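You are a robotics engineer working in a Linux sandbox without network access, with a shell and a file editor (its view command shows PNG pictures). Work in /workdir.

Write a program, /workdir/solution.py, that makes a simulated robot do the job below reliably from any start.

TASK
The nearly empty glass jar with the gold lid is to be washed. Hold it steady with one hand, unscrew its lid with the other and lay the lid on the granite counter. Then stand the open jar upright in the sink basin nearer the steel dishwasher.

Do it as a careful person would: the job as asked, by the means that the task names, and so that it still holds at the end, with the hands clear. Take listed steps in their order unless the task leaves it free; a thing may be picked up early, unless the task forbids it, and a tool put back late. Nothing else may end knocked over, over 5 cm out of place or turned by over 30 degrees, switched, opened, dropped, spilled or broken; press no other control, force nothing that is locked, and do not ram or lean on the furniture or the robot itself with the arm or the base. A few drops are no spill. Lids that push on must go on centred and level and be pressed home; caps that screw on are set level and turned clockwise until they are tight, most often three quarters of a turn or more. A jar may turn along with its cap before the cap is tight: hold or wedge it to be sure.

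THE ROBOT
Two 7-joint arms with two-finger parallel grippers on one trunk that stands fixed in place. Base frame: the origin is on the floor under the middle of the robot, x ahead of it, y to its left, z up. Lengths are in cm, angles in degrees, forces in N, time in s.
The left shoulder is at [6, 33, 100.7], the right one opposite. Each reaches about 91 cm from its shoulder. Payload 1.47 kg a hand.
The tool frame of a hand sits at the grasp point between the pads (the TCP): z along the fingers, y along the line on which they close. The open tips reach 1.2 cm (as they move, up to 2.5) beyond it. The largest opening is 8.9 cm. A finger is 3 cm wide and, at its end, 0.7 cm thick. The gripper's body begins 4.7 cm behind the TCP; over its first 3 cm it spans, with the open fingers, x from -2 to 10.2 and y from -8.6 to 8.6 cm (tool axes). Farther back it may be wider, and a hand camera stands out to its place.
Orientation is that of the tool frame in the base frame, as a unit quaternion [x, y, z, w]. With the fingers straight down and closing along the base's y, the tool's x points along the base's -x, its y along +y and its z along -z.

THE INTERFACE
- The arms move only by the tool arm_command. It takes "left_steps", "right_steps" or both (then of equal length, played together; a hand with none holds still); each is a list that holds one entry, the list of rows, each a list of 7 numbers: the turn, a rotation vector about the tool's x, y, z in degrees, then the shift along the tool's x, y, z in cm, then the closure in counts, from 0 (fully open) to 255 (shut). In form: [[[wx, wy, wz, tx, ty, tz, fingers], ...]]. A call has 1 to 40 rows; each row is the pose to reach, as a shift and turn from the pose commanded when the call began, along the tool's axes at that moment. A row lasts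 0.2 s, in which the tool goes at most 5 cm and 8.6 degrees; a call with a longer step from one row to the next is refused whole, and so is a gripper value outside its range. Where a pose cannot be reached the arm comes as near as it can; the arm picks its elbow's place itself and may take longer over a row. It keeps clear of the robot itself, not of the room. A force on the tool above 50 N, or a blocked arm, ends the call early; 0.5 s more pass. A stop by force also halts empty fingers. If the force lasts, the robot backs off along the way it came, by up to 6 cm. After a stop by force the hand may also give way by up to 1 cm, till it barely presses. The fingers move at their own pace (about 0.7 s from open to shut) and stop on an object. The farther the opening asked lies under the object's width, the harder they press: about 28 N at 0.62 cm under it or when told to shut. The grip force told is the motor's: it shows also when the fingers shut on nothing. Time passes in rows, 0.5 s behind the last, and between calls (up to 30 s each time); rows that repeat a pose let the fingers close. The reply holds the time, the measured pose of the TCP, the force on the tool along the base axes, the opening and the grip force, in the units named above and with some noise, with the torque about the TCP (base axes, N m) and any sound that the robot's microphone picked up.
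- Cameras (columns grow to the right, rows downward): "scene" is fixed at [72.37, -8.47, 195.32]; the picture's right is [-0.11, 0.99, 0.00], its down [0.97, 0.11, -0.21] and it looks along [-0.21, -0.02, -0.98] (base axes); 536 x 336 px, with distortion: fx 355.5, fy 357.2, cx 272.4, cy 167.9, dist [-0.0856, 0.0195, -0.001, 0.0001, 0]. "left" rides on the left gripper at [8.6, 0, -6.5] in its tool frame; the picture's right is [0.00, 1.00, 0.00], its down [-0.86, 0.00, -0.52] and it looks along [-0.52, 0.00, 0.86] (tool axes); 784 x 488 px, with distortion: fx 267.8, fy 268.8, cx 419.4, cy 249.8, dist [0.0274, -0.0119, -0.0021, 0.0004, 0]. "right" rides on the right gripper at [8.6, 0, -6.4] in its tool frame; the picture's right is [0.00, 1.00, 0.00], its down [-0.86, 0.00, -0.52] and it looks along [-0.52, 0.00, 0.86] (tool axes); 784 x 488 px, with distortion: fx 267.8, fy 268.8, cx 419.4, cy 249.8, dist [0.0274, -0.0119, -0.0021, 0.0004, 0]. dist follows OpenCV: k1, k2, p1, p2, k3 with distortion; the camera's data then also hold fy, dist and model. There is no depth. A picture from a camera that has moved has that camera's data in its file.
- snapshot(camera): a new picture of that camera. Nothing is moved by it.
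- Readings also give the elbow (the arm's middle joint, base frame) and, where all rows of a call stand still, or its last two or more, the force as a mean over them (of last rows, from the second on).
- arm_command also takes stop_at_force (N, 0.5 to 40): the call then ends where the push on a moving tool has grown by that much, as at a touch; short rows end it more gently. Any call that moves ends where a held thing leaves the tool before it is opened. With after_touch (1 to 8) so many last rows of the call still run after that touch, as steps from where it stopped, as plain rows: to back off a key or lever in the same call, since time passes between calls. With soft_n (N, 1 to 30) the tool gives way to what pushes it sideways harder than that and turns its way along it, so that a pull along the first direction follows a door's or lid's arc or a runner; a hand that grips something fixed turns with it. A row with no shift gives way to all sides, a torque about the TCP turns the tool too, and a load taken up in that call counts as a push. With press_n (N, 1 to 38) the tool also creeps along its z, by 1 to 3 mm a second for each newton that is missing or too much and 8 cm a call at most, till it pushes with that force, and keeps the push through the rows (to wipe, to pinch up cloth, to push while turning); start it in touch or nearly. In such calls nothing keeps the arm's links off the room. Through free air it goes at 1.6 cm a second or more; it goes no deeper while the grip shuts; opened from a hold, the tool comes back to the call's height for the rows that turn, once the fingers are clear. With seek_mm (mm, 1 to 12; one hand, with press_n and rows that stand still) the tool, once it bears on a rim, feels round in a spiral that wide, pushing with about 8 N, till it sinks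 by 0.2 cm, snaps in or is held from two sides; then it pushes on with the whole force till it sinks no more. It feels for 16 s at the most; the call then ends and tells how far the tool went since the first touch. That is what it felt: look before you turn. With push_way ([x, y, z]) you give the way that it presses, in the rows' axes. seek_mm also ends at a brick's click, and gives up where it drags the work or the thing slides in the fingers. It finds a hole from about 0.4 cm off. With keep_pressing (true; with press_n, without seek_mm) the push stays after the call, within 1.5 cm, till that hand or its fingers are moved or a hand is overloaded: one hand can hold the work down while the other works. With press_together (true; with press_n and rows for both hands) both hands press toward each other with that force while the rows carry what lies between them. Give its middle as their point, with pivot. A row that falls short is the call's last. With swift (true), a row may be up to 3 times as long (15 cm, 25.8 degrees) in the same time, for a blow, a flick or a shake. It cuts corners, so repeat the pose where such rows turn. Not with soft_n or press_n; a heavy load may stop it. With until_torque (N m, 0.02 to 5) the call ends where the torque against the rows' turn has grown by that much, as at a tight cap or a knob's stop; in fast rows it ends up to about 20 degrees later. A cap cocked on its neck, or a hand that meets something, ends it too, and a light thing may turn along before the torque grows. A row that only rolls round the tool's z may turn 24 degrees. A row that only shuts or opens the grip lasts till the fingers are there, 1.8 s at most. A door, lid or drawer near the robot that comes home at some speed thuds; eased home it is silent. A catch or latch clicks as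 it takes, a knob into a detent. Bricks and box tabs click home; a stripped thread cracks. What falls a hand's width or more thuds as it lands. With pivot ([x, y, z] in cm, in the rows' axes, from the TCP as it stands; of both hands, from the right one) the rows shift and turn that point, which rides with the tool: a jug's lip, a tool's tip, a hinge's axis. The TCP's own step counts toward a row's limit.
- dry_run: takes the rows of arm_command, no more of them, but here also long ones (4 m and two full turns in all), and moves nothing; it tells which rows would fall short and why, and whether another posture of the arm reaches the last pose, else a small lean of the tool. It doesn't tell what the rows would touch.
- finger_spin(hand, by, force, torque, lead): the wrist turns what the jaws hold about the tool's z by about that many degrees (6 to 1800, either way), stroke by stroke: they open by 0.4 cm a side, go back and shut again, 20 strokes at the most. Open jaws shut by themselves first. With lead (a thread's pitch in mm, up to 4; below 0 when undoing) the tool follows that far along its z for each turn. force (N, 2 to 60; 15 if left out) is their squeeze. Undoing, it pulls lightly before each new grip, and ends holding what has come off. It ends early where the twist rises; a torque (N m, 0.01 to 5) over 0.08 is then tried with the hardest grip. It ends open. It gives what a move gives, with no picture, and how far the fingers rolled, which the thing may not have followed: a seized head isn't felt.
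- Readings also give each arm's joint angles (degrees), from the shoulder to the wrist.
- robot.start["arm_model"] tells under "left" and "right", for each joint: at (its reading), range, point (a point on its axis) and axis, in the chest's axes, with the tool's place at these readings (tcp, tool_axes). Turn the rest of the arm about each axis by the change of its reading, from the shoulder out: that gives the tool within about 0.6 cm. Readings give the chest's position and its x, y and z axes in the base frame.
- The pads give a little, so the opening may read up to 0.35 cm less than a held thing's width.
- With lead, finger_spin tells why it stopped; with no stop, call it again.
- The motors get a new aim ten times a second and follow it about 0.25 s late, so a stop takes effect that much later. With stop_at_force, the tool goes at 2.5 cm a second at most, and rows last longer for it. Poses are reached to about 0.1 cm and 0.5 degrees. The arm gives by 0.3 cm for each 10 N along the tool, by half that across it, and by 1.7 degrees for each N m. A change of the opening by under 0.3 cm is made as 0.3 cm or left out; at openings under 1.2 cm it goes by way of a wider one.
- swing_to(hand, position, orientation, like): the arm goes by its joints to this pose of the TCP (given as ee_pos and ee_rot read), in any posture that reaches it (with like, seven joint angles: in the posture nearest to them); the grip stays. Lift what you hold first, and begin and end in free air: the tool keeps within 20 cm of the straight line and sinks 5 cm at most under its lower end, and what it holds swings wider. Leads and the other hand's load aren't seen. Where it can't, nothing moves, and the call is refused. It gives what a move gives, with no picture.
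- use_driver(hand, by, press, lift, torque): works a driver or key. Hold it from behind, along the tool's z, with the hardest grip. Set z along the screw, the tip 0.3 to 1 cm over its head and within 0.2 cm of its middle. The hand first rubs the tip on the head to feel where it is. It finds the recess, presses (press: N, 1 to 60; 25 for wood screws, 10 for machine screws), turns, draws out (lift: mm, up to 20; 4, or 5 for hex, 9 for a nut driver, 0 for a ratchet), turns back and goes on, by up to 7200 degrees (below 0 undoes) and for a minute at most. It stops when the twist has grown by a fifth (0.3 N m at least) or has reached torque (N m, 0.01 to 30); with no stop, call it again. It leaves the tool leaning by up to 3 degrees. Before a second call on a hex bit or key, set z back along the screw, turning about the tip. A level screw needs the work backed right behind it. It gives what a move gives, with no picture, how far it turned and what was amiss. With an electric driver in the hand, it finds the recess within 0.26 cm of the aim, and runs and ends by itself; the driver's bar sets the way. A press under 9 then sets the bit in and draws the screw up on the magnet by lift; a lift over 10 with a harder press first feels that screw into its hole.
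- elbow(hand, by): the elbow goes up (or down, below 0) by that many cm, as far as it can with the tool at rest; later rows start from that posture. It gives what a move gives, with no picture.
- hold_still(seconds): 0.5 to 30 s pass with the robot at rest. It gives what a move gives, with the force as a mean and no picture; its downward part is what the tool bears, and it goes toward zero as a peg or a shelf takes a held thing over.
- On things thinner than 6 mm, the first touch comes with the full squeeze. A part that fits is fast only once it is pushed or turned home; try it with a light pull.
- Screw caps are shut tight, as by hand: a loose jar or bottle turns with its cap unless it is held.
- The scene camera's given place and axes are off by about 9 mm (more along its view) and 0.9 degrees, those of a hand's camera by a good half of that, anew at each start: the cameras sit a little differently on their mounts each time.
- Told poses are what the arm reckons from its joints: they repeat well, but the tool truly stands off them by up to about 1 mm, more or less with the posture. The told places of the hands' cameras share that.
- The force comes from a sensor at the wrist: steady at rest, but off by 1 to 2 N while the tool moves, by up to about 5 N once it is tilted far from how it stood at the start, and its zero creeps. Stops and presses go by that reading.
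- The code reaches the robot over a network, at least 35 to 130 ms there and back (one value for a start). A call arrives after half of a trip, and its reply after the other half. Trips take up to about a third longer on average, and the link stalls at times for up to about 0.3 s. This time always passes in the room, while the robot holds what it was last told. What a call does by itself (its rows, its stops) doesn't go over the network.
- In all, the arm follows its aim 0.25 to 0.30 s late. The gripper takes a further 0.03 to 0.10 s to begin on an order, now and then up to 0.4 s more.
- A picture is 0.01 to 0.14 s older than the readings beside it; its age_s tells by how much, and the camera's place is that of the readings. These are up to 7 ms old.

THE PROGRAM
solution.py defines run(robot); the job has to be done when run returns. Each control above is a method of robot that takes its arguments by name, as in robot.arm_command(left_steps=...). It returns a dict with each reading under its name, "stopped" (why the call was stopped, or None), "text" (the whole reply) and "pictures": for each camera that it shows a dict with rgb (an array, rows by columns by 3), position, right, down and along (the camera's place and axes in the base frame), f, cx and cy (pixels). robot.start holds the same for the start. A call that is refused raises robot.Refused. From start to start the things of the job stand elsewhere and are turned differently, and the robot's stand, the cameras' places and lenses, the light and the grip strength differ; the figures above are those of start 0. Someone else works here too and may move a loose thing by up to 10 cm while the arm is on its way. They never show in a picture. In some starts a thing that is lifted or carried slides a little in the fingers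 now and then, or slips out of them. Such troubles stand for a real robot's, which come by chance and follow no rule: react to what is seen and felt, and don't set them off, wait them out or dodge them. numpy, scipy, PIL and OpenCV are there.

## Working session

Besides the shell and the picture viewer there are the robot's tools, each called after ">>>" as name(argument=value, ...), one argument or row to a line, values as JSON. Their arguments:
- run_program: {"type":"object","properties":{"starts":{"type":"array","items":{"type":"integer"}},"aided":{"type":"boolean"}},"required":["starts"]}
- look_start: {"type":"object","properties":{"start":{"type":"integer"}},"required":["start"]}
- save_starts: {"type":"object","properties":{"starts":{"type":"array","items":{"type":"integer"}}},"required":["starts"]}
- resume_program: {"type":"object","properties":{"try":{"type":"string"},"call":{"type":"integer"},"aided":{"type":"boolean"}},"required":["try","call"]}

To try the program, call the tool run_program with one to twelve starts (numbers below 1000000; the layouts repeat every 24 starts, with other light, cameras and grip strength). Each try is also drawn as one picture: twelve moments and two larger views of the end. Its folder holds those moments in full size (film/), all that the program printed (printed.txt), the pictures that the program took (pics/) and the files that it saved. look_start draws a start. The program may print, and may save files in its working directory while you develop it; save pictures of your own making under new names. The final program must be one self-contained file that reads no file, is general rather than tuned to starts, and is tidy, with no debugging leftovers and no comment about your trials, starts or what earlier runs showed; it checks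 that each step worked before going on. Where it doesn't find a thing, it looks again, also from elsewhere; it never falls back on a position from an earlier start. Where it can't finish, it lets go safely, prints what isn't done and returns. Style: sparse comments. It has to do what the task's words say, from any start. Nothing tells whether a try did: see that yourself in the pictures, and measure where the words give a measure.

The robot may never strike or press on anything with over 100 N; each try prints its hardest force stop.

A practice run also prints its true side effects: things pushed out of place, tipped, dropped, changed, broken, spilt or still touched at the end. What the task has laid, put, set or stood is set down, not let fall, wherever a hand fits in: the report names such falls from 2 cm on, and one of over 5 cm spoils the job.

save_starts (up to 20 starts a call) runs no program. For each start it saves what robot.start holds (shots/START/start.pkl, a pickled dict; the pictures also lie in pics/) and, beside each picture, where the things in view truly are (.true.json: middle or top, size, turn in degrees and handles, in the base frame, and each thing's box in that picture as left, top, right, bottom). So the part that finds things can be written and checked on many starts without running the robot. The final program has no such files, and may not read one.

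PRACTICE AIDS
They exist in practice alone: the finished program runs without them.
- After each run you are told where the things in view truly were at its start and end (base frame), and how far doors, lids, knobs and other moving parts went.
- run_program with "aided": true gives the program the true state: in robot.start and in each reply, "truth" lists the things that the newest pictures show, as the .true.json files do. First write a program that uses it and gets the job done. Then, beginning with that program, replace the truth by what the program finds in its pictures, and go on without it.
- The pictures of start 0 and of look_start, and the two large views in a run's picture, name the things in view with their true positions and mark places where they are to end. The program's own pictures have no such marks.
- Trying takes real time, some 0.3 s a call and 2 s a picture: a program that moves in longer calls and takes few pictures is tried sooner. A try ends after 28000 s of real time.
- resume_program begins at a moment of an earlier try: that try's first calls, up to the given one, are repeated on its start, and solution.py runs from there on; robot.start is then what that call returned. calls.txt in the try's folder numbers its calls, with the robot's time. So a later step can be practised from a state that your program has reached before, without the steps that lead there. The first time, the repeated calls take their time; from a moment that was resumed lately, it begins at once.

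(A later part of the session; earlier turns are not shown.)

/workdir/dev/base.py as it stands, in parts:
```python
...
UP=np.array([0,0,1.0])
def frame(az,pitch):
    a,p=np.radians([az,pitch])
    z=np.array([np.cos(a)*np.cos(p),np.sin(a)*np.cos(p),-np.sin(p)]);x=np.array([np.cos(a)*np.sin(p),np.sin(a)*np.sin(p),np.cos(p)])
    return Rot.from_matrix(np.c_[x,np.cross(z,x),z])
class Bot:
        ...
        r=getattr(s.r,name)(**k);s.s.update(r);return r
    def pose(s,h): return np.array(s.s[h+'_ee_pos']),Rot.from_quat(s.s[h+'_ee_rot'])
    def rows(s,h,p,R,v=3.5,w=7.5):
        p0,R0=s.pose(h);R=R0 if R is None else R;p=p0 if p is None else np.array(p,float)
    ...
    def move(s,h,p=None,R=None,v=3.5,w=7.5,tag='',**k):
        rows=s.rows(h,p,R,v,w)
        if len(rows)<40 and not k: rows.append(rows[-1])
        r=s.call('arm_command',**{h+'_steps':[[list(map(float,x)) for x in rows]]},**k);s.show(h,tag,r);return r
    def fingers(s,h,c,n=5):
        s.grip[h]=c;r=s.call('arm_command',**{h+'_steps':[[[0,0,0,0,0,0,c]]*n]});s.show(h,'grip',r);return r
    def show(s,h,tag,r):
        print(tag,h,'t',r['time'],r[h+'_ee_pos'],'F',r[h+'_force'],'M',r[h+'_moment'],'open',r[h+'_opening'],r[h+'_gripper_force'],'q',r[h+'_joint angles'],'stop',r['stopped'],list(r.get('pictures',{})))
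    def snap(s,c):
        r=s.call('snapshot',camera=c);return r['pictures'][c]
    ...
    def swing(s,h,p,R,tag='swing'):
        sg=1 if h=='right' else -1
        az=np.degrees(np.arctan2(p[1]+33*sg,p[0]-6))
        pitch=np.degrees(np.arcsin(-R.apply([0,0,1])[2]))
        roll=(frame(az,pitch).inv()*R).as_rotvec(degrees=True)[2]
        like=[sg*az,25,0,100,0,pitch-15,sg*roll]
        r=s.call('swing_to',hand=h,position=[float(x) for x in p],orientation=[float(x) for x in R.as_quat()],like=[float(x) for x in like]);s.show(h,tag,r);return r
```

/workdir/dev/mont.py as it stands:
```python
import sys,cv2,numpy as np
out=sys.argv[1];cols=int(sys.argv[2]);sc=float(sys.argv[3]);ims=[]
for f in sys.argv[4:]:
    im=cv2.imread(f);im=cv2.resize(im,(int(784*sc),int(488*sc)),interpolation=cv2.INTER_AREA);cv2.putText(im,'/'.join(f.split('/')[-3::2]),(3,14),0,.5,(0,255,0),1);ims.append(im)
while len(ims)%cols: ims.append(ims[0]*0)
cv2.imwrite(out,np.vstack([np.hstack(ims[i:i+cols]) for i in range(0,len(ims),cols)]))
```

View /workdir/dev/m.png

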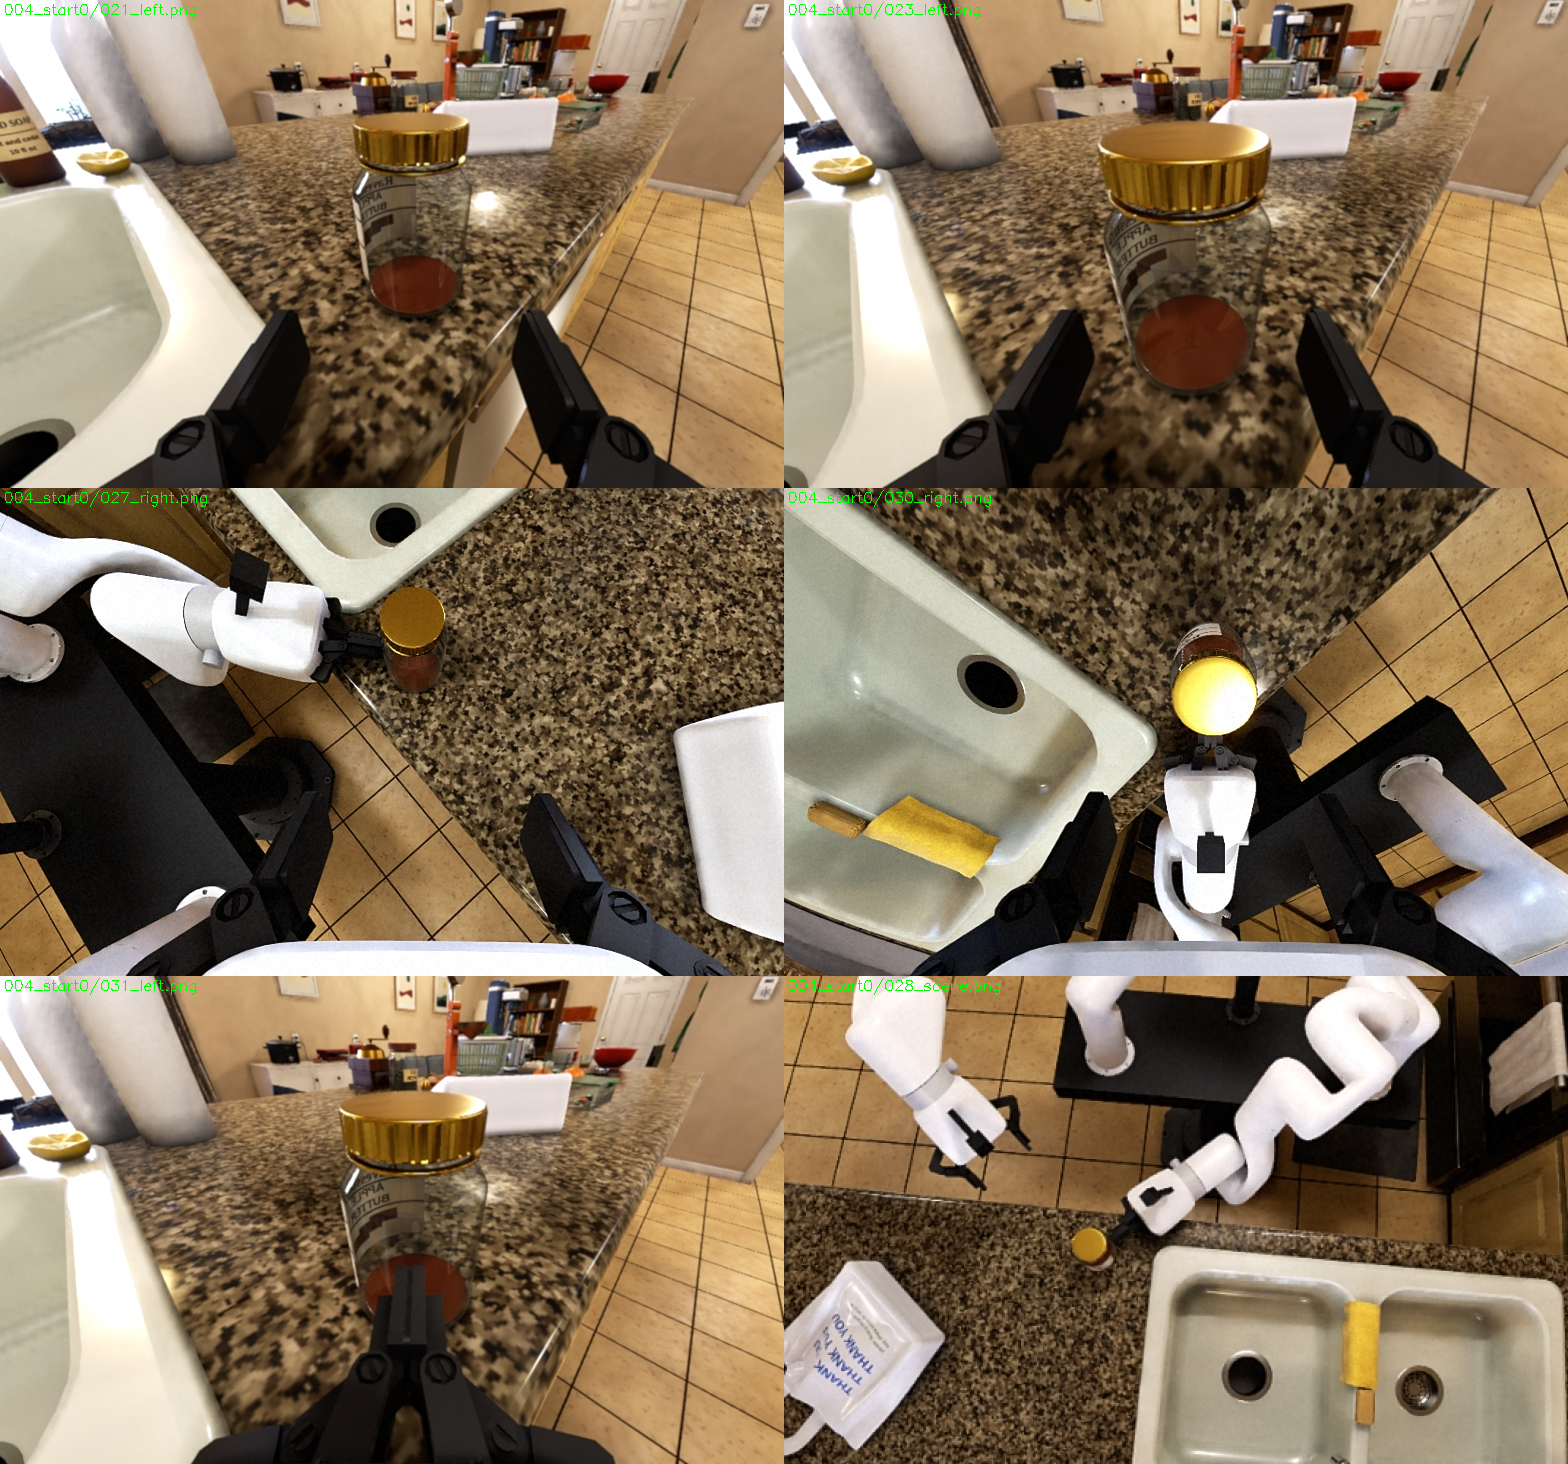

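```bash
cd /workdir; cat > dev/e3.py <<'E'
def run(robot):
    b=Bot(robot) if 'left_ee_pos' in robot.start else None
    p,R=b.pose('left');fl=R.apply([0,0,1]);fl[2]=0
    for i in range(8):
        r=b.move('left',b.pose('left')[0]+fl*0.25,R)
        print(r['left_elbow'])
        if r['stopped'] or np.linalg.norm(r['left_force'])>15: break
    b.snap('right');b.snap('scene')
E
cat dev/base.py dev/e3.py > solution.py
```

```text
(no output)
```

>>> resume_program(
  try="004_start0",
  call=17,
  aided=true,
)

```text
start 0: the program ran to its end; ended at 42 s after 7 calls; force stops 0; side effects: none; picture: runs/005_start0/film.png
truly, at the start (base frame, cm): apple butter jar middle [61.0, -26.4, 97.1], turned 103.0 degrees; disposer sink top [81.7, 7.5, 74.5], turned 0.0 degrees; lid middle [61.0, -26.4, 102.4], turned 103.0 degrees
truly, at the end (base frame, cm): apple butter jar middle [58.5, -24.5, 97.1], turned 105.0 degrees; disposer sink top [81.7, 7.5, 74.5], turned 0.0 degrees; lid middle [58.5, -24.5, 102.4], turned 105.0 degrees
 left t 37.6 [55.43, -21.78, 96.09] F [-1.4, 2.6, -0.5] M [-0.01, 0.07, -0.14] open 8.87 0.2 q [49.6, 48.3, -2.0, 102.9, 0.9, -57.6, 1.2] stop None []
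[22.6, 13.8, 116.31]
 left t 38.6 [55.45, -21.87, 96.12] F [-6.0, 5.1, 0.7] M [0.18, 0.34, 0.09] open 8.87 0.1 q [49.6, 48.3, -1.9, 102.7, 0.8, -57.2, 1.3] stop None []
[22.6, 13.8, 116.31]
 left t 39.6 [55.45, -22.02, 96.05] F [-2.6, 3.0, -0.4] M [-0.02, 0.01, -0.09] open 8.87 0.1 q [49.9, 48.4, -1.9, 102.4, 1.4, -56.8, 0.9] stop None []
[22.51, 13.7, 116.18]
 left t 40.7 [55.44, -22.21, 96.05] F [-11.3, 7.6, 1.9] M [0.4, 0.61, 0.31] open 8.87 0.0 q [50.0, 48.7, -1.9, 102.0, 1.5, -56.8, 0.7] stop None []
[22.5, 13.6, 116.1]
 left t 41.8 [55.47, -22.36, 96.0] F [-14.6, 10.9, 2.4] M [0.52, 0.78, 0.43] open 8.87 0.0 q [50.0, 48.9, -1.8, 101.6, 1.6, -56.6, 0.7] stop None []
[22.49, 13.6, 115.99]
```

```bash
cd /workdir; cat > dev/e3.py <<'E'
def run(robot):
    b=Bot(robot)
    W=np.array([58.5,7.5-32,91.5])
    azl=np.degrees(np.arctan2(W[1]-33,W[0]-6));RL=frame(azl,3);fl=frame(azl,0).apply([0,0,1]);gl=W+UP*6.5-fl*0.5
    b.move('left',b.pose('left')[0]+UP*2,RL)
    b.move('left',gl,RL,v=1,stop_at_force=6)
    b.move('left',gl-UP*3,RL,v=.15,stop_at_force=5)
    b.move('left',gl,RL)
    b.fingers('left',255);b.snap('left');b.snap('right')
    b.swing('right',W+UP*22,frame(azl,90));b.snap('right')
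    for a in (0,35,-35,45,-45,60,-60,90,-90):
        rows=b.rows('right',W+UP*11.9,frame(azl,90))
        rows+= [[0,0,a*t/12]+rows[-1][3:] for t in range(1,13)] if a else []
        r=robot.dry_run(right_steps=[[list(map(float,x)) for x in rows]]);print(a,r['text'])
    b.move('right',W+UP*11.9,frame(azl,90),v=1,stop_at_force=5);b.snap('right');b.snap('left');b.snap('scene')
E
cat dev/base.py dev/e3.py > solution.py
```

```text
(no output)
```

>>> resume_program(
  try="004_start0",
  call=17,
  aided=true,
)

```text
start 0: the program ran to its end; ended at 55 s after 22 calls; force stops 0; side effects: apple butter jar is still touched; picture: runs/006_start0/film.png
truly, at the start (base frame, cm): apple butter jar middle [61.0, -26.4, 97.1], turned 103.0 degrees; disposer sink top [81.7, 7.5, 74.5], turned 0.0 degrees; lid middle [61.0, -26.4, 102.4], turned 103.0 degrees
truly, at the end (base frame, cm): apple butter jar middle [58.6, -24.4, 97.1], turned 104.0 degrees; disposer sink top [81.7, 7.5, 74.5], turned 0.0 degrees; lid middle [58.6, -24.4, 102.4], turned 104.0 degrees
 left t 37.6 [55.39, -21.61, 98.12] F [1.0, 1.4, -0.1] M [-0.02, -0.02, -0.26] open 8.87 0.2 q [49.4, 45.8, -2.0, 104.0, 0.4, -57.0, 1.2] stop None []
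 left t 39.7 [58.14, -24.09, 98.02] F [1.3, 1.6, -0.6] M [-0.07, -0.05, -0.3] open 8.87 0.0 q [48.7, 51.2, -1.8, 93.4, -0.1, -51.8, 1.4] stop None []
 left t 43.0 [58.1, -24.12, 96.63] F [1.0, 1.6, 0.3] M [0.02, 0.01, -0.27] open 8.87 0.0 q [48.5, 52.7, -1.6, 92.8, -0.6, -52.3, 1.6] stop stopped in row 14 (left hand): the force on the tool changed by as much as was asked; the commanded pose now lies on the row's line, as far along as the tool got []
 left t 44.0 [58.22, -24.14, 97.98] F [1.6, 1.7, -0.4] M [-0.05, -0.05, -0.35] open 8.87 0.1 q [48.3, 51.1, -1.5, 93.3, -0.8, -51.3, 1.7] stop None []
grip left t 45.8 [58.24, -24.14, 98.01] F [1.7, 1.4, -0.5] M [-0.06, -0.04, -0.32] open 7.16 28.4 q [48.5, 51.1, -1.6, 93.3, -0.2, -51.2, 1.5] stop None []
swing right t 48.7 [58.54, -24.51, 113.49] F [-0.1, 0.2, 0.1] M [-0.02, -0.03, 0.01] open 8.87 0.1 q [11.8, 13.6, -3.3, 72.2, 0.9, 94.1, 56.4] stop None []
0 every row is in reach
35 every row is in reach
-35 every row is in reach
45 every row is in reach
-45 every row is in reach
60 every row is in reach
-60 every row is in reach
90 every row is in reach
-90 every row is in reach
 right t 54.3 [58.4, -24.52, 103.39] F [-0.1, 0.0, 0.1] M [0.02, -0.04, -0.01] open 8.87 0.1 q [12.0, 10.1, -3.2, 93.6, 0.7, 76.2, 56.3] stop None []
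```

```bash
cd /workdir; cat > dev/e4.py <<'E'
def run(robot):
    b=Bot(robot)
    W=np.array([58.55,7.5-32+.05,91.5])
    azl=np.degrees(np.arctan2(W[1]-33,W[0]-6))
    z=103.4
    for k in range(8):
        b.move('right',[W[0],W[1],z],frame(azl-45,90))
        b.fingers('right',255)
        if k==0: b.snap('left');b.snap('right')
        for j in range(3):
            r=b.move('right',[W[0],W[1],z],frame(azl-15+30*j,90),w=5)
            print('    L',r['left_force'],r['left_moment'],r['left_ee_pos'])
        b.snap('left')
        print([(t['name'],t['centre'],t['yaw'],t['tilt']) for t in b.s['truth'] if 'centre' in t])
        r=b.move('right',[W[0],W[1],z+.6],None,v=.1,stop_at_force=5)
        if not r['stopped']: break
        b.fingers('right',40,3)
    b.move('right',[W[0],W[1],z+3],None,v=.5,stop_at_force=5);b.snap('left');b.snap('right')
E
cat dev/base.py dev/e4.py > solution.py; tail -4 runs/006_start0/calls.txt
```

```text
36 54.3 s arm_command
37 54.4 s snapshot
38 54.5 s snapshot
39 54.6 s snapshot
```

>>> resume_program(
  try="006_start0",
  call=36,
  aided=true,
)

```text
start 0: the program ran to its end; ended at 68 s after 12 calls; force stops 0; side effects: apple butter jar is still touched; apple butter jar/cap is still touched; picture: runs/007_start0/film.png
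truly, at the start (base frame, cm): apple butter jar middle [61.0, -26.4, 97.1], turned 103.0 degrees; disposer sink top [81.7, 7.5, 74.5], turned 0.0 degrees; lid middle [61.0, -26.4, 102.4], turned 103.0 degrees
truly, at the end (base frame, cm): apple butter jar middle [58.5, -24.5, 97.5], turned 104.0 degrees; disposer sink top [81.7, 7.5, 74.5], turned 0.0 degrees; lid middle [58.5, -24.5, 102.9], turned -166.0 degrees
 right t 56.5 [58.56, -24.39, 103.42] F [-0.1, 0.0, 0.0] M [0.02, -0.02, 0.0] open 8.87 0.2 q [14.9, 10.7, -6.2, 92.8, 1.1, 76.7, 100.9] stop None []
grip right t 58.5 [58.6, -24.39, 103.44] F [-0.2, -0.1, 0.0] M [0.09, -0.33, -0.01] open 6.08 28.2 q [14.9, 11.0, -6.2, 92.4, 1.1, 77.0, 100.8] stop None []
 right t 60.8 [58.54, -24.4, 103.46] F [2.4, 1.4, 1.9] M [0.03, -0.14, -0.07] open 6.08 28.1 q [12.9, 10.5, -4.0, 93.1, 0.6, 76.4, 71.4] stop None []
    L [-1.2, 2.3, 0.5] [0.05, -0.02, -0.27] [58.16, -24.16, 98.03]
 right t 62.8 [58.59, -24.44, 103.49] F [0.6, 2.3, 3.2] M [0.07, -0.18, -0.07] open 6.08 28.1 q [10.8, 10.7, -1.7, 92.6, 0.4, 76.7, 41.6] stop None []
    L [-0.2, 0.0, -0.4] [0.02, -0.02, -0.24] [58.19, -24.18, 98.03]
 right t 65.0 [58.56, -24.44, 103.52] F [1.6, 2.7, 5.2] M [0.0, -0.07, -0.07] open 6.08 28.4 q [8.8, 10.5, 0.5, 92.9, -0.1, 76.4, 12.2] stop None []
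    L [-0.8, 0.4, -0.6] [-0.04, -0.09, -0.26] [58.17, -24.18, 98.03]
[('apple butter jar', [58.5, -24.4, 97.2], 104.0, 0), ('lid', [58.5, -24.4, 102.5], -166.0, 0)]
 right t 66.7 [58.53, -24.49, 103.52] F [1.9, 2.0, -1.9] M [0.04, -0.28, -0.04] open 6.08 27.7 q [8.8, 10.5, 0.5, 92.8, -0.1, 76.7, 12.1] stop None []
 right t 68.0 [58.53, -24.54, 103.89] F [0.9, 0.9, -1.1] M [0.09, -0.03, 0.05] open 6.08 27.7 q [8.8, 10.6, 0.5, 92.1, -0.2, 77.4, 11.8] stop stopped in row 4 (right hand): the force on the tool changed by as much as was asked; the commanded pose now lies on the row's line, as far along as the tool got []
```

```bash
cd /workdir; P=runs/007_start0/pics; Q=runs/006_start0/pics; ls $P/*.png $Q/*.png| tr '\n' ' '; L=($(ls $P/*_left.png)); R=($(ls $P/*_right.png)); python3 dev/mont.py dev/m.png 2 0.8 $(ls $Q/*_right.png | tail -2) ${L[-3]} ${R[-2]} ${L[-2]} ${R[-1]}
```

```text
runs/006_start0/pics/032_left.png runs/006_start0/pics/033_right.png runs/006_start0/pics/035_right.png runs/006_start0/pics/047_right.png runs/006_start0/pics/048_left.png runs/006_start0/pics/049_scene.png runs/007_start0/pics/050_left.png runs/007_start0/pics/051_right.png runs/007_start0/pics/056_left.png runs/007_start0/pics/060_left.png runs/007_start0/pics/061_right.png 
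```

View /workdir/dev/m.png

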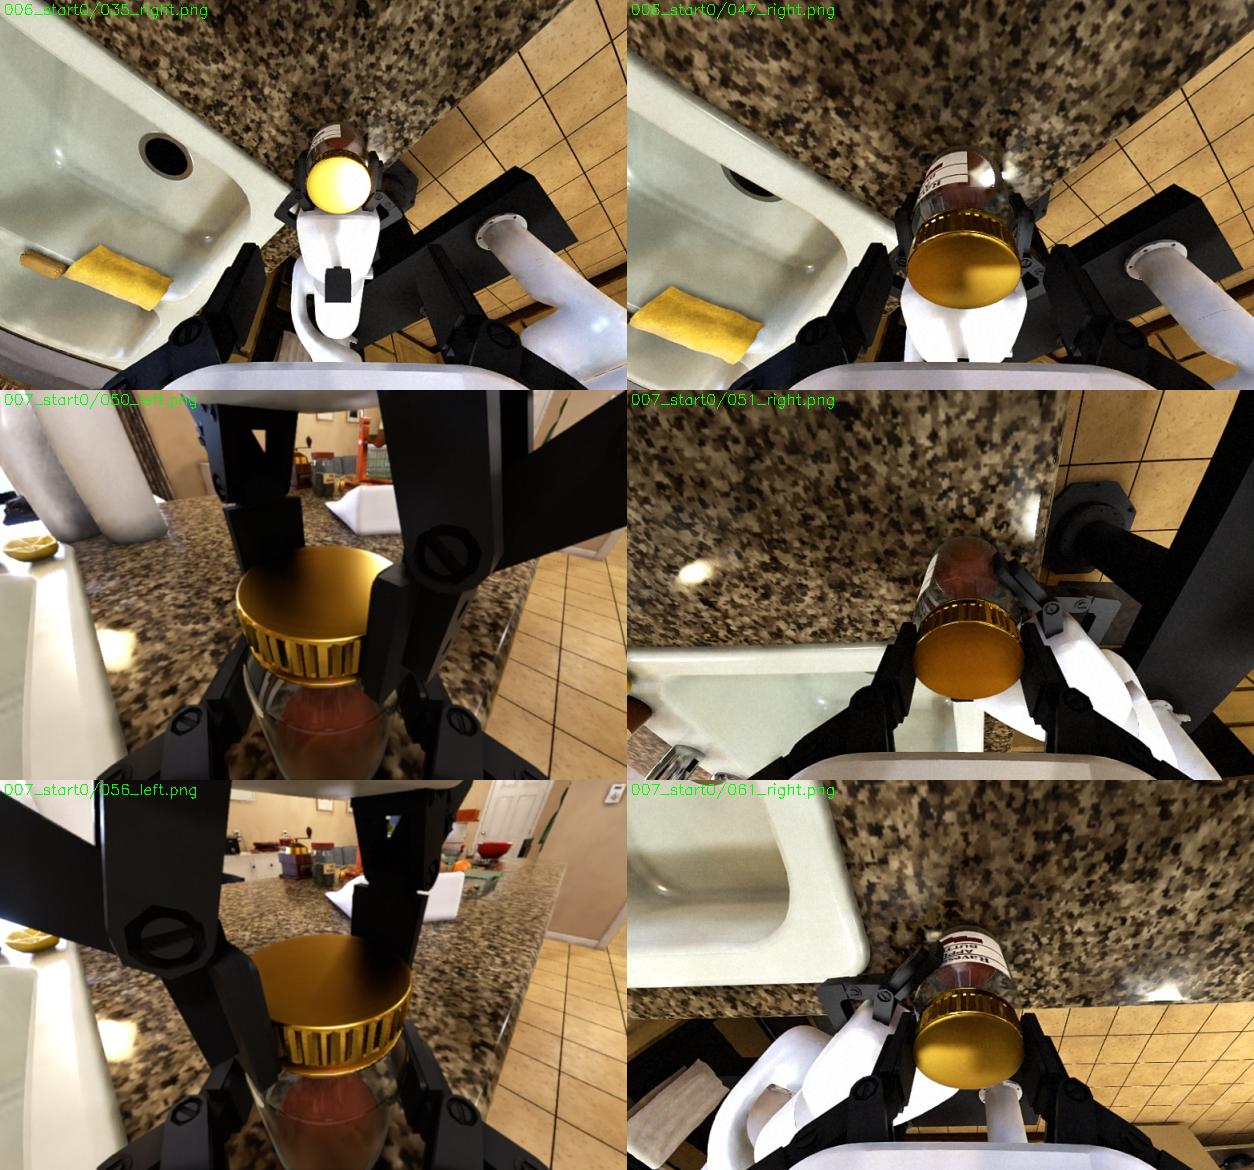

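```bash
cd /workdir; cat > dev/e4.py <<'E'
def tr(b):
    b.snap('left');print('   TRUTH',[(t['name'],t['centre'],t['yaw'],t['tilt']) for t in b.s['truth'] if 'centre' in t])
def run(robot):
    b=Bot(robot)
    W=np.array([58.55,7.5-32+.05,91.5])
    azl=np.degrees(np.arctan2(W[1]-33,W[0]-6))
    z=103.4
    for k in range(12):
        b.move('right',[W[0],W[1],z],frame(azl-40,90))
        b.fingers('right',255,2)
        z+=.07
        r=b.move('right',[W[0],W[1],z],frame(azl+40,90),w=8,until_torque=3.0)
        print('    L',r['left_force'],r['left_moment'],r['left_ee_pos'])
        r=b.move('right',[W[0],W[1],z+.5],None,v=.25)
        print('    L',r['left_force'],r['left_moment'],r['left_ee_pos'])
        tr(b)
        if r['right_force'][2]>-2: break
        b.move('right',[W[0],W[1],z],None,v=.25)
        b.fingers('right',40,1)
    r=b.move('right',[W[0],W[1],z+3],None,v=.5,stop_at_force=5);tr(b);b.snap('right')
E
cat dev/base.py dev/e4.py > solution.py
```

```text
(no output)
```

>>> resume_program(
  try="006_start0",
  call=36,
  aided=true,
)

```text
start 0: the program ran to its end; ended at 74 s after 15 calls; force stops 0; side effects: apple butter jar is still touched; apple butter jar/cap is still touched; picture: runs/008_start0/film.png
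truly, at the start (base frame, cm): apple butter jar middle [61.0, -26.4, 97.1], turned 103.0 degrees; disposer sink top [81.7, 7.5, 74.5], turned 0.0 degrees; lid middle [61.0, -26.4, 102.4], turned 103.0 degrees
truly, at the end (base frame, cm): apple butter jar middle [58.4, -24.5, 97.4], turned 104.0 degrees; disposer sink top [81.7, 7.5, 74.5], turned 0.0 degrees; lid middle [58.4, -24.5, 102.8], turned -96.0 degrees
 right t 56.3 [58.56, -24.44, 103.37] F [-0.2, -0.1, 0.0] M [0.03, -0.05, 0.0] open 8.87 0.1 q [14.6, 10.8, -5.9, 92.7, 1.0, 76.7, 96.0] stop None []
grip right t 57.7 [58.58, -24.44, 103.4] F [0.0, 0.0, 0.1] M [0.02, -0.05, 0.0] open 6.12 27.9 q [14.6, 10.7, -5.9, 92.7, 1.0, 76.6, 96.0] stop None []
 right t 60.5 [58.6, -24.41, 103.5] F [0.0, -0.1, 0.7] M [0.11, -0.22, -0.06] open 6.12 27.6 q [9.2, 10.7, 0.2, 92.6, -0.2, 76.8, 17.0] stop None []
    L [0.0, 0.9, -0.2] [-0.07, 0.18, -0.23] [58.17, -24.17, 98.04]
 right t 61.8 [58.53, -24.45, 103.67] F [3.5, 0.1, -4.3] M [0.06, -0.27, -0.07] open 6.12 27.7 q [9.2, 10.6, 0.2, 92.4, -0.3, 77.1, 17.1] stop None []
    L [-2.1, 1.2, 1.9] [-0.06, 0.04, -0.24] [58.11, -24.21, 98.21]
   TRUTH [('apple butter jar', [58.5, -24.5, 97.3], 104.0, 0), ('lid', [58.5, -24.5, 102.7], -176.0, 0)]
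 right t 62.9 [58.59, -24.44, 103.6] F [2.1, 0.7, -3.5] M [0.06, -0.19, -0.03] open 6.12 27.1 q [9.2, 10.8, 0.2, 92.3, -0.2, 77.1, 17.0] stop None []
grip right t 64.3 [58.62, -24.42, 103.61] F [0.1, -0.2, 0.1] M [0.04, 0.0, 0.0] open 7.49 0.0 q [9.2, 10.7, 0.2, 92.3, -0.2, 77.0, 17.0] stop None []
 right t 67.3 [58.5, -24.52, 103.61] F [-0.1, -0.2, 0.0] M [0.03, -0.02, -0.01] open 7.49 0.1 q [13.9, 10.4, -5.4, 92.8, 1.2, 76.8, 95.7] stop None []
grip right t 68.8 [58.51, -24.54, 103.66] F [2.5, -0.1, 1.4] M [0.02, -0.1, -0.01] open 6.12 27.9 q [13.9, 10.3, -5.4, 92.9, 1.2, 76.7, 95.8] stop None []
 right t 71.6 [58.6, -24.45, 103.76] F [3.2, 0.2, 3.7] M [0.02, -0.07, -0.05] open 6.12 27.6 q [8.6, 10.8, 0.7, 92.1, -0.1, 77.2, 16.7] stop None []
    L [-1.9, 0.9, -0.1] [-0.08, -0.11, -0.16] [58.13, -24.17, 98.01]
 right t 72.8 [58.54, -24.48, 103.76] F [4.3, 0.5, -0.4] M [0.04, -0.19, -0.05] open 6.12 27.8 q [8.6, 10.6, 0.7, 92.3, -0.1, 77.2, 16.7] stop None []
    L [-2.7, 1.3, -0.4] [-0.05, -0.15, -0.24] [58.07, -24.19, 98.03]
   TRUTH [('apple butter jar', [58.4, -24.5, 97.2], 104.0, 0), ('lid', [58.4, -24.5, 102.6], -96.0, 0)]
 right t 74.2 [58.49, -24.46, 104.04] F [1.3, 0.6, -1.2] M [0.02, -0.05, -0.01] open 6.12 27.2 q [8.7, 10.6, 0.7, 91.9, -0.3, 77.7, 16.9] stop stopped in row 3 (right hand): the force on the tool changed by as much as was asked; the commanded pose now lies on the row's line, as far along as the tool got []
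   TRUTH [('apple butter jar', [58.4, -24.5, 97.4], 104.0, 0), ('lid', [58.4, -24.5, 102.8], -96.0, 0)]
```

```bash
cd /workdir; python3 - <<'E'
s=open('dev/base.py').read()
s=s.replace("    def pose(s,h): return np.array(s.s[h+'_ee_pos']),Rot.from_quat(s.s[h+'_ee_rot'])\n","""    def meas(s,h): return np.array(s.s[h+'_ee_pos']),Rot.from_quat(s.s[h+'_ee_rot'])
    def pose(s,h): return s.cmd.get(h) or s.meas(h)
""").replace("s.n=0","s.cmd={}")
s=s.replace("        rows=s.rows(h,p,R,v,w)\n","        rows=s.rows(h,p,R,v,w);p0,R0=s.pose(h);goal=(p0 if p is None else np.array(p,float),R0 if R is None else R)\n")
s=s.replace("for x in rows]]},**k);s.show(h,tag,r);return r","""for x in rows]]},**k);s.show(h,tag,r)
        s.cmd[h]=None if r['stopped'] or np.linalg.norm(goal[0]-s.meas(h)[0])>1 else goal
        return r""")
s=s.replace("like=[float(x) for x in like]);","like=[float(x) for x in like]);s.cmd[h]=(np.array(p,float),R);")
open('dev/base.py','w').write(s)
E
cat > dev/e4.py <<'E'
def tr(b):
    b.snap('left');print('   TRUTH',[(t['name'],t['centre'],t['yaw'],t['tilt']) for t in b.s['truth'] if 'centre' in t])
def run(robot):
    b=Bot(robot);b.show=lambda h,tag,r:print(h,r['time'],r[h+'_ee_pos'],'F',r[h+'_force'],'M',r[h+'_moment'],r[h+'_opening'],'LF',r['left_force'],(r['stopped'] or '')[:60])
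    W=np.array([58.55,7.5-32+.05,91.5])
    azl=np.degrees(np.arctan2(W[1]-33,W[0]-6))
    z=103.4
    for k in range(12):
        b.move('right',[W[0],W[1],z],frame(azl-40,90))
        b.fingers('right',255,2)
        z+=.07
        r=b.move('right',[W[0],W[1],z],frame(azl+40,90),w=8,until_torque=3.0)
        r=b.move('right',[W[0],W[1],z+.6],None,v=.3)
        tr(b)
        if r['right_force'][2]>-2: break
        b.move('right',[W[0],W[1],z],None,v=.3)
        b.fingers('right',40,1)
    r=b.move('right',[W[0],W[1],z+3],None,v=.5,stop_at_force=5);tr(b);b.snap('right')
E
cat dev/base.py dev/e4.py > solution.py
```

```text
(no output)
```

>>> resume_program(
  try="006_start0",
  call=36,
  aided=true,
)

```text
start 0: the program ran to its end; ended at 96 s after 29 calls; force stops 0; side effects: apple butter jar is still touched; apple butter jar/cap is still touched; picture: runs/009_start0/film.png
truly, at the start (base frame, cm): apple butter jar middle [61.0, -26.4, 97.1], turned 103.0 degrees; disposer sink top [81.7, 7.5, 74.5], turned 0.0 degrees; lid middle [61.0, -26.4, 102.4], turned 103.0 degrees
truly, at the end (base frame, cm): apple butter jar middle [58.6, -24.4, 97.1], turned 104.0 degrees; disposer sink top [81.7, 7.5, 74.5], turned 0.0 degrees; lid middle [58.5, -24.4, 105.7], turned 64.0 degrees
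0.2, -5.7] M [-0.01, -0.2, -0.02] 6.12 LF [-0.9, 1.6, 3.2] 
   TRUTH [('apple butter jar', [58.6, -24.5, 97.5], 104.0, 0), ('lid', [58.6, -24.4, 102.8], -176.0, 0)]
right 63.0 [58.61, -24.39, 103.51] F [1.9, 0.3, -0.4] M [0.08, -0.1, -0.02] 6.12 LF [0.3, 1.3, 0.2] 
right 64.0 [58.56, -24.39, 103.48] F [0.2, 0.1, 0.1] M [0.0, 0.02, 0.0] 7.49 LF [0.5, 1.3, 0.0] 
right 67.0 [58.56, -24.42, 103.49] F [0.0, 0.0, 0.0] M [0.03, -0.01, -0.01] 7.49 LF [1.0, 1.1, -0.3] 
right 68.8 [58.59, -24.41, 103.52] F [0.0, -0.1, 2.5] M [0.01, 0.0, -0.01] 6.12 LF [0.9, 1.3, -0.5] 
right 71.4 [58.6, -24.4, 103.63] F [-0.5, 0.1, 2.7] M [0.04, -0.21, -0.04] 6.12 LF [0.8, 1.1, 0.0] 
right 72.6 [58.64, -24.39, 103.91] F [0.9, 0.0, -5.7] M [0.02, -0.29, -0.01] 6.12 LF [0.4, 1.4, 3.1] 
   TRUTH [('apple butter jar', [58.6, -24.4, 97.4], 104.0, 0), ('lid', [58.6, -24.4, 102.9], -96.0, 0)]
right 73.9 [58.64, -24.37, 103.63] F [0.1, 0.3, -0.2] M [0.05, -0.08, 0.0] 6.12 LF [0.5, 1.6, 0.1] 
right 74.9 [58.55, -24.41, 103.52] F [-0.3, -0.2, 0.2] M [0.05, -0.05, 0.0] 7.49 LF [0.8, 1.8, 0.0] 
right 78.0 [58.56, -24.44, 103.54] F [0.0, 0.0, 0.1] M [0.02, -0.01, -0.01] 7.49 LF [0.7, 2.0, -0.4] 
right 79.4 [58.6, -24.45, 103.6] F [0.2, -0.1, 0.1] M [0.04, -0.03, -0.01] 6.08 LF [0.5, 1.3, -0.5] 
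right 82.0 [58.64, -24.4, 103.68] F [0.3, 0.2, 2.4] M [0.08, -0.19, -0.04] 6.08 LF [0.7, 0.4, -0.7] 
right 83.2 [58.61, -24.42, 103.96] F [2.0, 0.0, -5.1] M [0.02, -0.12, -0.01] 6.08 LF [-0.7, 1.5, 2.7] 
   TRUTH [('apple butter jar', [58.5, -24.4, 97.4], 104.0, 0), ('lid', [58.5, -24.4, 103.0], -16.0, 0)]
right 84.5 [58.61, -24.39, 103.68] F [2.2, 0.5, -0.1] M [0.06, -0.05, -0.03] 6.08 LF [0.1, 1.7, 0.0] 
right 85.5 [58.61, -24.4, 103.59] F [-0.1, 0.0, 0.2] M [0.01, -0.02, 0.01] 7.49 LF [0.5, 1.6, -0.2] 
right 88.6 [58.57, -24.46, 103.61] F [-0.1, 0.1, 0.1] M [0.0, -0.03, -0.01] 7.49 LF [0.7, 1.8, -0.5] 
right 90.3 [58.59, -24.45, 103.63] F [-0.2, 0.1, 0.1] M [0.0, -0.04, -0.01] 6.08 LF [0.7, 1.6, -0.4] 
right 92.9 [58.62, -24.39, 103.72] F [-0.1, 0.1, 0.1] M [0.02, -0.01, 0.01] 6.08 LF [0.5, 2.1, 0.1] 
right 94.2 [58.59, -24.43, 104.33] F [0.1, 0.1, 0.1] M [0.0, 0.01, 0.0] 6.08 LF [0.7, 1.9, -0.3] 
   TRUTH [('apple butter jar', [58.6, -24.4, 97.2], 104.0, 0), ('lid', [58.5, -24.4, 103.4], 64.0, 0)]
right 95.9 [58.6, -24.43, 106.73] F [-0.1, 0.0, -0.1] M [-0.01, -0.02, -0.01] 6.08 LF [0.9, 1.8, -0.4] 
   TRUTH [('apple butter jar', [58.6, -24.4, 97.2], 104.0, 0), ('lid', [58.5, -24.4, 105.8], 64.0, 0)]
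```

```bash
cd /workdir; tail -3 runs/009_start0/calls.txt; cat > dev/e5.py <<'E'
def tr(b,c='left'):
    b.snap(c);print('   TRUTH',[(t['name'],t['centre'],t['yaw'],t['tilt']) for t in b.s['truth'] if 'centre' in t])
def run(robot):
    b=Bot(robot);b.show=lambda h,tag,r:print(h,r['time'],r[h+'_ee_pos'],'F',r[h+'_force'],'M',r[h+'_moment'],r[h+'_opening'],r[h+'_joint angles'],(r['stopped'] or '')[:30])
    W=np.array([58.55,7.5-32+.05,91.5]);ys=7.5
    azl=np.degrees(np.arctan2(W[1]-33,W[0]-6));fl=frame(azl,0).apply([0,0,1])
    b.move('right',[62,-42,106.7],frame(-10,90),v=2.5)
    b.move('right',[62,-42,95],None,v=2.5);tr(b,'right')
    b.move('right',[62,-42,92],None,v=.2,stop_at_force=4);tr(b,'right')
    b.fingers('right',0,2)
    b.move('right',[62,-42,106],None);tr(b,'right')
    b.move('right',[52,-42,114],frame(40,60));tr(b,'right')
    b.fingers('left',0,2)
    b.move('left',W-fl*1.5+UP*9,frame(azl,10),v=1,stop_at_force=5);tr(b,'right')
    b.move('left',W-fl*1.0+UP*11,frame(azl,62),v=1);tr(b)
    b.move('left',W-fl*0.3+UP*8.8,frame(azl,62),v=.5,stop_at_force=5);tr(b,'right')
    b.fingers('left',255,2);tr(b)
    b.move('left',W-fl*0.3+UP*13,frame(azl,62),v=1);tr(b)
    T=np.array([73,ys+8,74.5]);az=np.degrees(np.arctan2(T[1]-33,T[0]-6));ft=frame(az,0).apply([0,0,1])
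    b.move('left',T-ft*.3+UP*30,frame(az,62),v=2.5);tr(b)
    b.move('left',T-ft*.3+UP*12,frame(az,62),v=2,stop_at_force=6);tr(b);b.snap('scene')
    b.move('left',T-ft*.3+UP*7,frame(az,62),v=.2,stop_at_force=4);tr(b)
    b.fingers('left',0,2);tr(b)
    b.move('left',T-ft*.3+UP*30,frame(az,62),v=2.5);tr(b)
E
cat dev/base.py dev/e5.py > solution.py
```

```text
63 95.9 s arm_command
64 96.0 s snapshot
65 96.0 s snapshot
```

>>> resume_program(
  try="009_start0",
  call=63,
  aided=true,
)

```text
start 0: the program crashed; ended at 101 s after 3 calls; force stops 0; side effects: apple butter jar is still touched; apple butter jar/cap is still touched; picture: runs/010_start0/film.png
truly, at the start (base frame, cm): apple butter jar middle [61.0, -26.4, 97.1], turned 103.0 degrees; disposer sink top [81.7, 7.5, 74.5], turned 0.0 degrees; lid middle [61.0, -26.4, 102.4], turned 103.0 degrees
truly, at the end (base frame, cm): apple butter jar middle [58.6, -24.4, 97.2], turned 104.0 degrees; disposer sink top [81.7, 7.5, 74.5], turned 0.0 degrees; lid middle [61.9, -42.0, 92.6], turned 68.0 degrees; plastic grocery bag middle [84.8, -72.5, 93.8]
right 99.2 [61.94, -41.96, 106.74] F [-0.1, 0.1, -0.1] M [0.0, -0.04, 0.0] 6.08 [-4.3, 18.4, -6.0, 77.0, 1.7, 84.6, -0.3] 
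right 101.0 [61.96, -41.98, 94.99] F [0.2, 0.0, 0.3] M [0.01, 0.0, 0.0] 6.04 [-4.1, 19.4, -5.7, 94.8, 1.9, 65.8, -0.4] 
Traceback (most recent call last):
  File "solution.py", line 51, in run
    b.move('right',[62,-42,95],None,v=2.5);tr(b,'right')
                                           ~~^^^^^^^^^^^
  File "solution.py", line 45, in tr
    b.snap(c);print('   TRUTH',[(t['name'],t['centre'],t['yaw'],t['tilt']) for t in b.s['truth'] if 'centre' in t])
                                                       ~^^^^^^^
KeyError: 'yaw'
```

```bash
cd /workdir; sed -i "s/(t\['name'\],t\['centre'\],t\['yaw'\],t\['tilt'\])/(t['name'][-3:],t['centre'],t.get('tilt'))/" dev/e5.py; cat dev/base.py dev/e5.py > solution.py
```

```text
(no output)
```

>>> resume_program(
  try="009_start0",
  call=63,
  aided=true,
)

```text
start 0: the program ran to its end; ended at 141 s after 32 calls; force stops 0; side effects: none; picture: runs/011_start0/film.png
truly, at the start (base frame, cm): apple butter jar middle [61.0, -26.4, 97.1], turned 103.0 degrees; disposer sink top [81.7, 7.5, 74.5], turned 0.0 degrees; lid middle [61.0, -26.4, 102.4], turned 103.0 degrees
truly, at the end (base frame, cm): apple butter jar middle [73.0, 15.5, 80.1], turned 141.0 degrees; disposer sink top [81.7, 7.5, 74.5], turned 0.0 degrees; yellow rag middle [72.4, 27.4, 91.5], its own corners [[64.3, 24.6, 88.4], [79.8, 24.4, 88.1], [80.4, 30.3, 89.6], [64.8, 30.6, 89.4]], 47% lying open; loofah scrubber middle [84.0, 27.6, 93.8]; lid middle [62.0, -42.0, 92.2], turned 62.0 degrees; faucet spout middle [102.4, 26.5, 100.8], turned to 33.0 degrees (shut -45.0, open 45.0); disposer plate middle [81.7, 7.5, 61.5], turned to 0.0 degrees (shut 0.0, open 360.0)
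truly, parts that move: faucet spout turns from -45 (shut) to 45 (open) degrees: 33 at the start, 33 to 33 on the way, 33 at the end; disposer plate turns from 0 (shut) to 360 (open) degrees: 0 at the start, 0 to 0 on the way, 0 at the end
02.53] F [0.7, 1.1, -0.4] M [-0.16, 0.08, -0.1] 8.87 [46.7, 42.0, 1.6, 58.0, -1.5, 52.0, 0.7] 
   TRUTH [('jar', [58.6, -24.4, 97.1], 0), ('lid', [62.0, -42.0, 92.2], 0)]
left 116.3 [58.36, -24.21, 100.32] F [0.6, 0.9, -0.4] M [-0.14, 0.06, -0.08] 8.87 [46.6, 44.0, 1.6, 58.1, -1.6, 49.8, 0.8] 
   TRUTH [('jar', [58.6, -24.4, 97.1], 0), ('lid', [62.0, -42.0, 92.2], 0)]
left 117.9 [58.35, -24.2, 100.32] F [0.4, 0.9, -0.4] M [-0.14, 0.03, -0.07] 7.16 [46.6, 43.9, 1.6, 58.2, -1.6, 49.8, 0.8] 
   TRUTH [('jar', [58.6, -24.4, 97.1], 0), ('lid', [62.0, -42.0, 92.2], 0)]
left 119.8 [58.39, -24.19, 104.5] F [0.4, 0.5, -2.3] M [-0.08, 0.03, -0.06] 7.16 [46.7, 45.2, 1.8, 49.3, -1.6, 57.5, 0.7] 
   TRUTH [('jar', [58.6, -24.4, 101.3], 0), ('lid', [62.0, -42.0, 92.2], 0)]
left 124.1 [72.73, 15.58, 104.5] F [0.7, 0.6, -2.0] M [-0.07, 0.09, -0.05] 7.12 [21.3, 22.0, -8.3, 86.2, 4.8, 44.2, -3.0] 
   TRUTH [('jar', [73.0, 15.6, 101.2], 0), ('rag', [72.4, 27.4, 91.5], None), ('ber', [84.0, 27.6, 93.8], None), ('lid', [62.0, -42.0, 92.2], 0), ('out', [102.4, 26.5, 100.8], None), ('ate', [81.7, 7.5, 61.5], None)]
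left 132.0 [72.72, 15.59, 86.45] F [0.5, 0.3, -2.2] M [-0.04, 0.05, -0.03] 7.12 [19.4, 33.1, -5.1, 100.0, 7.5, 19.2, -5.5] 
   TRUTH [('jar', [72.9, 15.6, 83.2], 0), ('rag', [72.4, 27.4, 91.5], None), ('ber', [84.0, 27.6, 93.8], None), ('lid', [62.0, -42.0, 92.2], 0), ('ate', [81.7, 7.5, 61.5], None), ('out', [102.4, 26.5, 100.8], None)]
left 136.6 [72.76, 15.53, 83.48] F [1.0, 0.3, -0.5] M [-0.02, -0.01, -0.04] 7.12 [19.0, 36.3, -4.4, 100.3, 7.8, 15.5, -5.8] stopped in row 19 (left hand):
   TRUTH [('jar', [73.0, 15.5, 80.2], 0), ('rag', [72.4, 27.4, 91.5], None), ('ber', [84.0, 27.6, 93.8], None), ('lid', [62.0, -42.0, 92.2], 0), ('ate', [81.7, 7.5, 61.5], None), ('out', [102.4, 26.5, 100.8], None)]
left 137.9 [72.76, 15.53, 83.48] F [0.5, 0.5, -0.3] M [-0.07, 0.04, -0.03] 8.87 [19.0, 36.3, -4.4, 100.3, 7.8, 15.5, -5.8] 
   TRUTH [('jar', [73.0, 15.5, 80.1], 0), ('rag', [72.4, 27.5, 91.5], None), ('ber', [84.0, 27.6, 93.8], None), ('lid', [62.0, -42.0, 92.2], 0), ('ate', [81.7, 7.5, 61.5], None), ('out', [102.4, 26.5, 100.8], None)]
left 140.6 [72.63, 15.62, 104.5] F [0.5, 0.4, -0.2] M [-0.04, 0.05, -0.03] 8.87 [20.5, 21.5, -7.1, 86.9, 3.6, 43.7, -1.8] 
   TRUTH [('jar', [73.0, 15.5, 80.1], 0), ('rag', [72.4, 27.4, 91.5], None), ('ber', [84.0, 27.6, 93.8], None), ('lid', [62.0, -42.0, 92.2], 0), ('out', [102.4, 26.5, 100.8], None), ('ate', [81.7, 7.5, 61.5], None)]
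```

```bash
cd /workdir; head -18 runs/011_start0/printed.txt | cut -c1-170; P=runs/011_start0/pics; L=($(ls $P/*_left.png)); R=($(ls $P/*_right.png)); python3 dev/mont.py dev/m.png 3 0.66 ${R[2]} ${R[3]} ${R[4]} ${L[0]} ${R[5]} ${L[2]} ${L[3]} $P/*scene.png ${L[-1]}
```

```text
right 99.2 [61.94, -41.96, 106.74] F [-0.1, 0.1, -0.1] M [0.0, -0.04, 0.0] 6.08 [-4.3, 18.4, -6.0, 77.0, 1.7, 84.6, -0.3] 
right 101.0 [61.96, -41.98, 94.99] F [0.2, 0.0, 0.3] M [0.01, 0.0, 0.0] 6.08 [-4.1, 19.4, -5.7, 94.8, 1.9, 65.8, -0.4] 
   TRUTH [('jar', [58.6, -24.4, 97.2], 0), ('lid', [62.0, -42.0, 94.0], 0), ('bag', [84.8, -72.5, 93.8], None)]
right 103.5 [61.97, -42.02, 93.71] F [-0.3, 0.0, 0.8] M [0.01, -0.03, 0.0] 6.08 [-4.2, 20.0, -5.7, 96.1, 2.0, 63.9, -0.5] stopped in row 9 (right hand):
   TRUTH [('jar', [58.6, -24.4, 97.1], 0), ('lid', [62.0, -42.0, 92.8], 0), ('bag', [84.8, -72.5, 93.8], None)]
right 105.0 [61.98, -42.02, 93.71] F [-0.1, 0.0, 0.3] M [0.01, -0.04, -0.01] 8.83 [-4.2, 20.0, -5.7, 96.1, 2.0, 64.0, -0.5] 
right 106.6 [61.94, -41.97, 106.0] F [-0.1, 0.0, 0.1] M [0.02, -0.03, -0.01] 8.83 [-4.4, 18.2, -5.8, 78.4, 1.7, 83.4, -0.3] 
   TRUTH [('jar', [58.6, -24.4, 97.2], 0), ('lid', [62.0, -42.0, 92.2], 0), ('bag', [84.8, -72.5, 93.8], None)]
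right 109.1 [51.92, -41.91, 114.0] F [0.1, 0.4, 0.2] M [-0.03, 0.03, -0.02] 8.83 [-8.3, -15.0, -12.5, 111.8, 24.5, 69.0, -66.9] 
   TRUTH [('jar', [58.6, -24.4, 97.2], 0), ('lid', [62.0, -42.0, 92.2], 0)]
left 110.6 [58.23, -24.15, 98.02] F [1.3, 1.7, -0.5] M [-0.05, -0.04, -0.32] 8.87 [48.5, 51.1, -1.5, 93.2, -0.2, -51.3, 1.4] 
left 112.3 [57.59, -23.33, 100.54] F [1.1, 1.2, -0.2] M [-0.06, -0.01, -0.25] 8.87 [48.4, 41.4, -1.4, 99.9, -0.6, -41.3, 1.4] 
   TRUTH [('jar', [58.6, -24.4, 97.1], 0), ('lid', [62.0, -42.0, 92.2], 0)]
left 114.6 [57.89, -23.75, 102.53] F [0.7, 1.1, -0.4] M [-0.16, 0.08, -0.1] 8.87 [46.7, 42.0, 1.6, 58.0, -1.5, 52.0, 0.7] 
   TRUTH [('jar', [58.6, -24.4, 97.1], 0), ('lid', [62.0, -42.0, 92.2], 0)]
left 116.3 [58.36, -24.21, 100.32] F [0.6, 0.9, -0.4] M [-0.14, 0.06, -0.08] 8.87 [46.6, 44.0, 1.6, 58.1, -1.6, 49.8, 0.8] 
   TRUTH [('jar', [58.6, -24.4, 97.1], 0), ('lid', [62.0, -42.0, 92.2], 0)]
left 117.9 [58.35, -24.2, 100.32] F [0.4, 0.9, -0.4] M [-0.14, 0.03, -0.07] 7.16 [46.6, 43.9, 1.6, 58.2, -1.6, 49.8, 0.8] 
```

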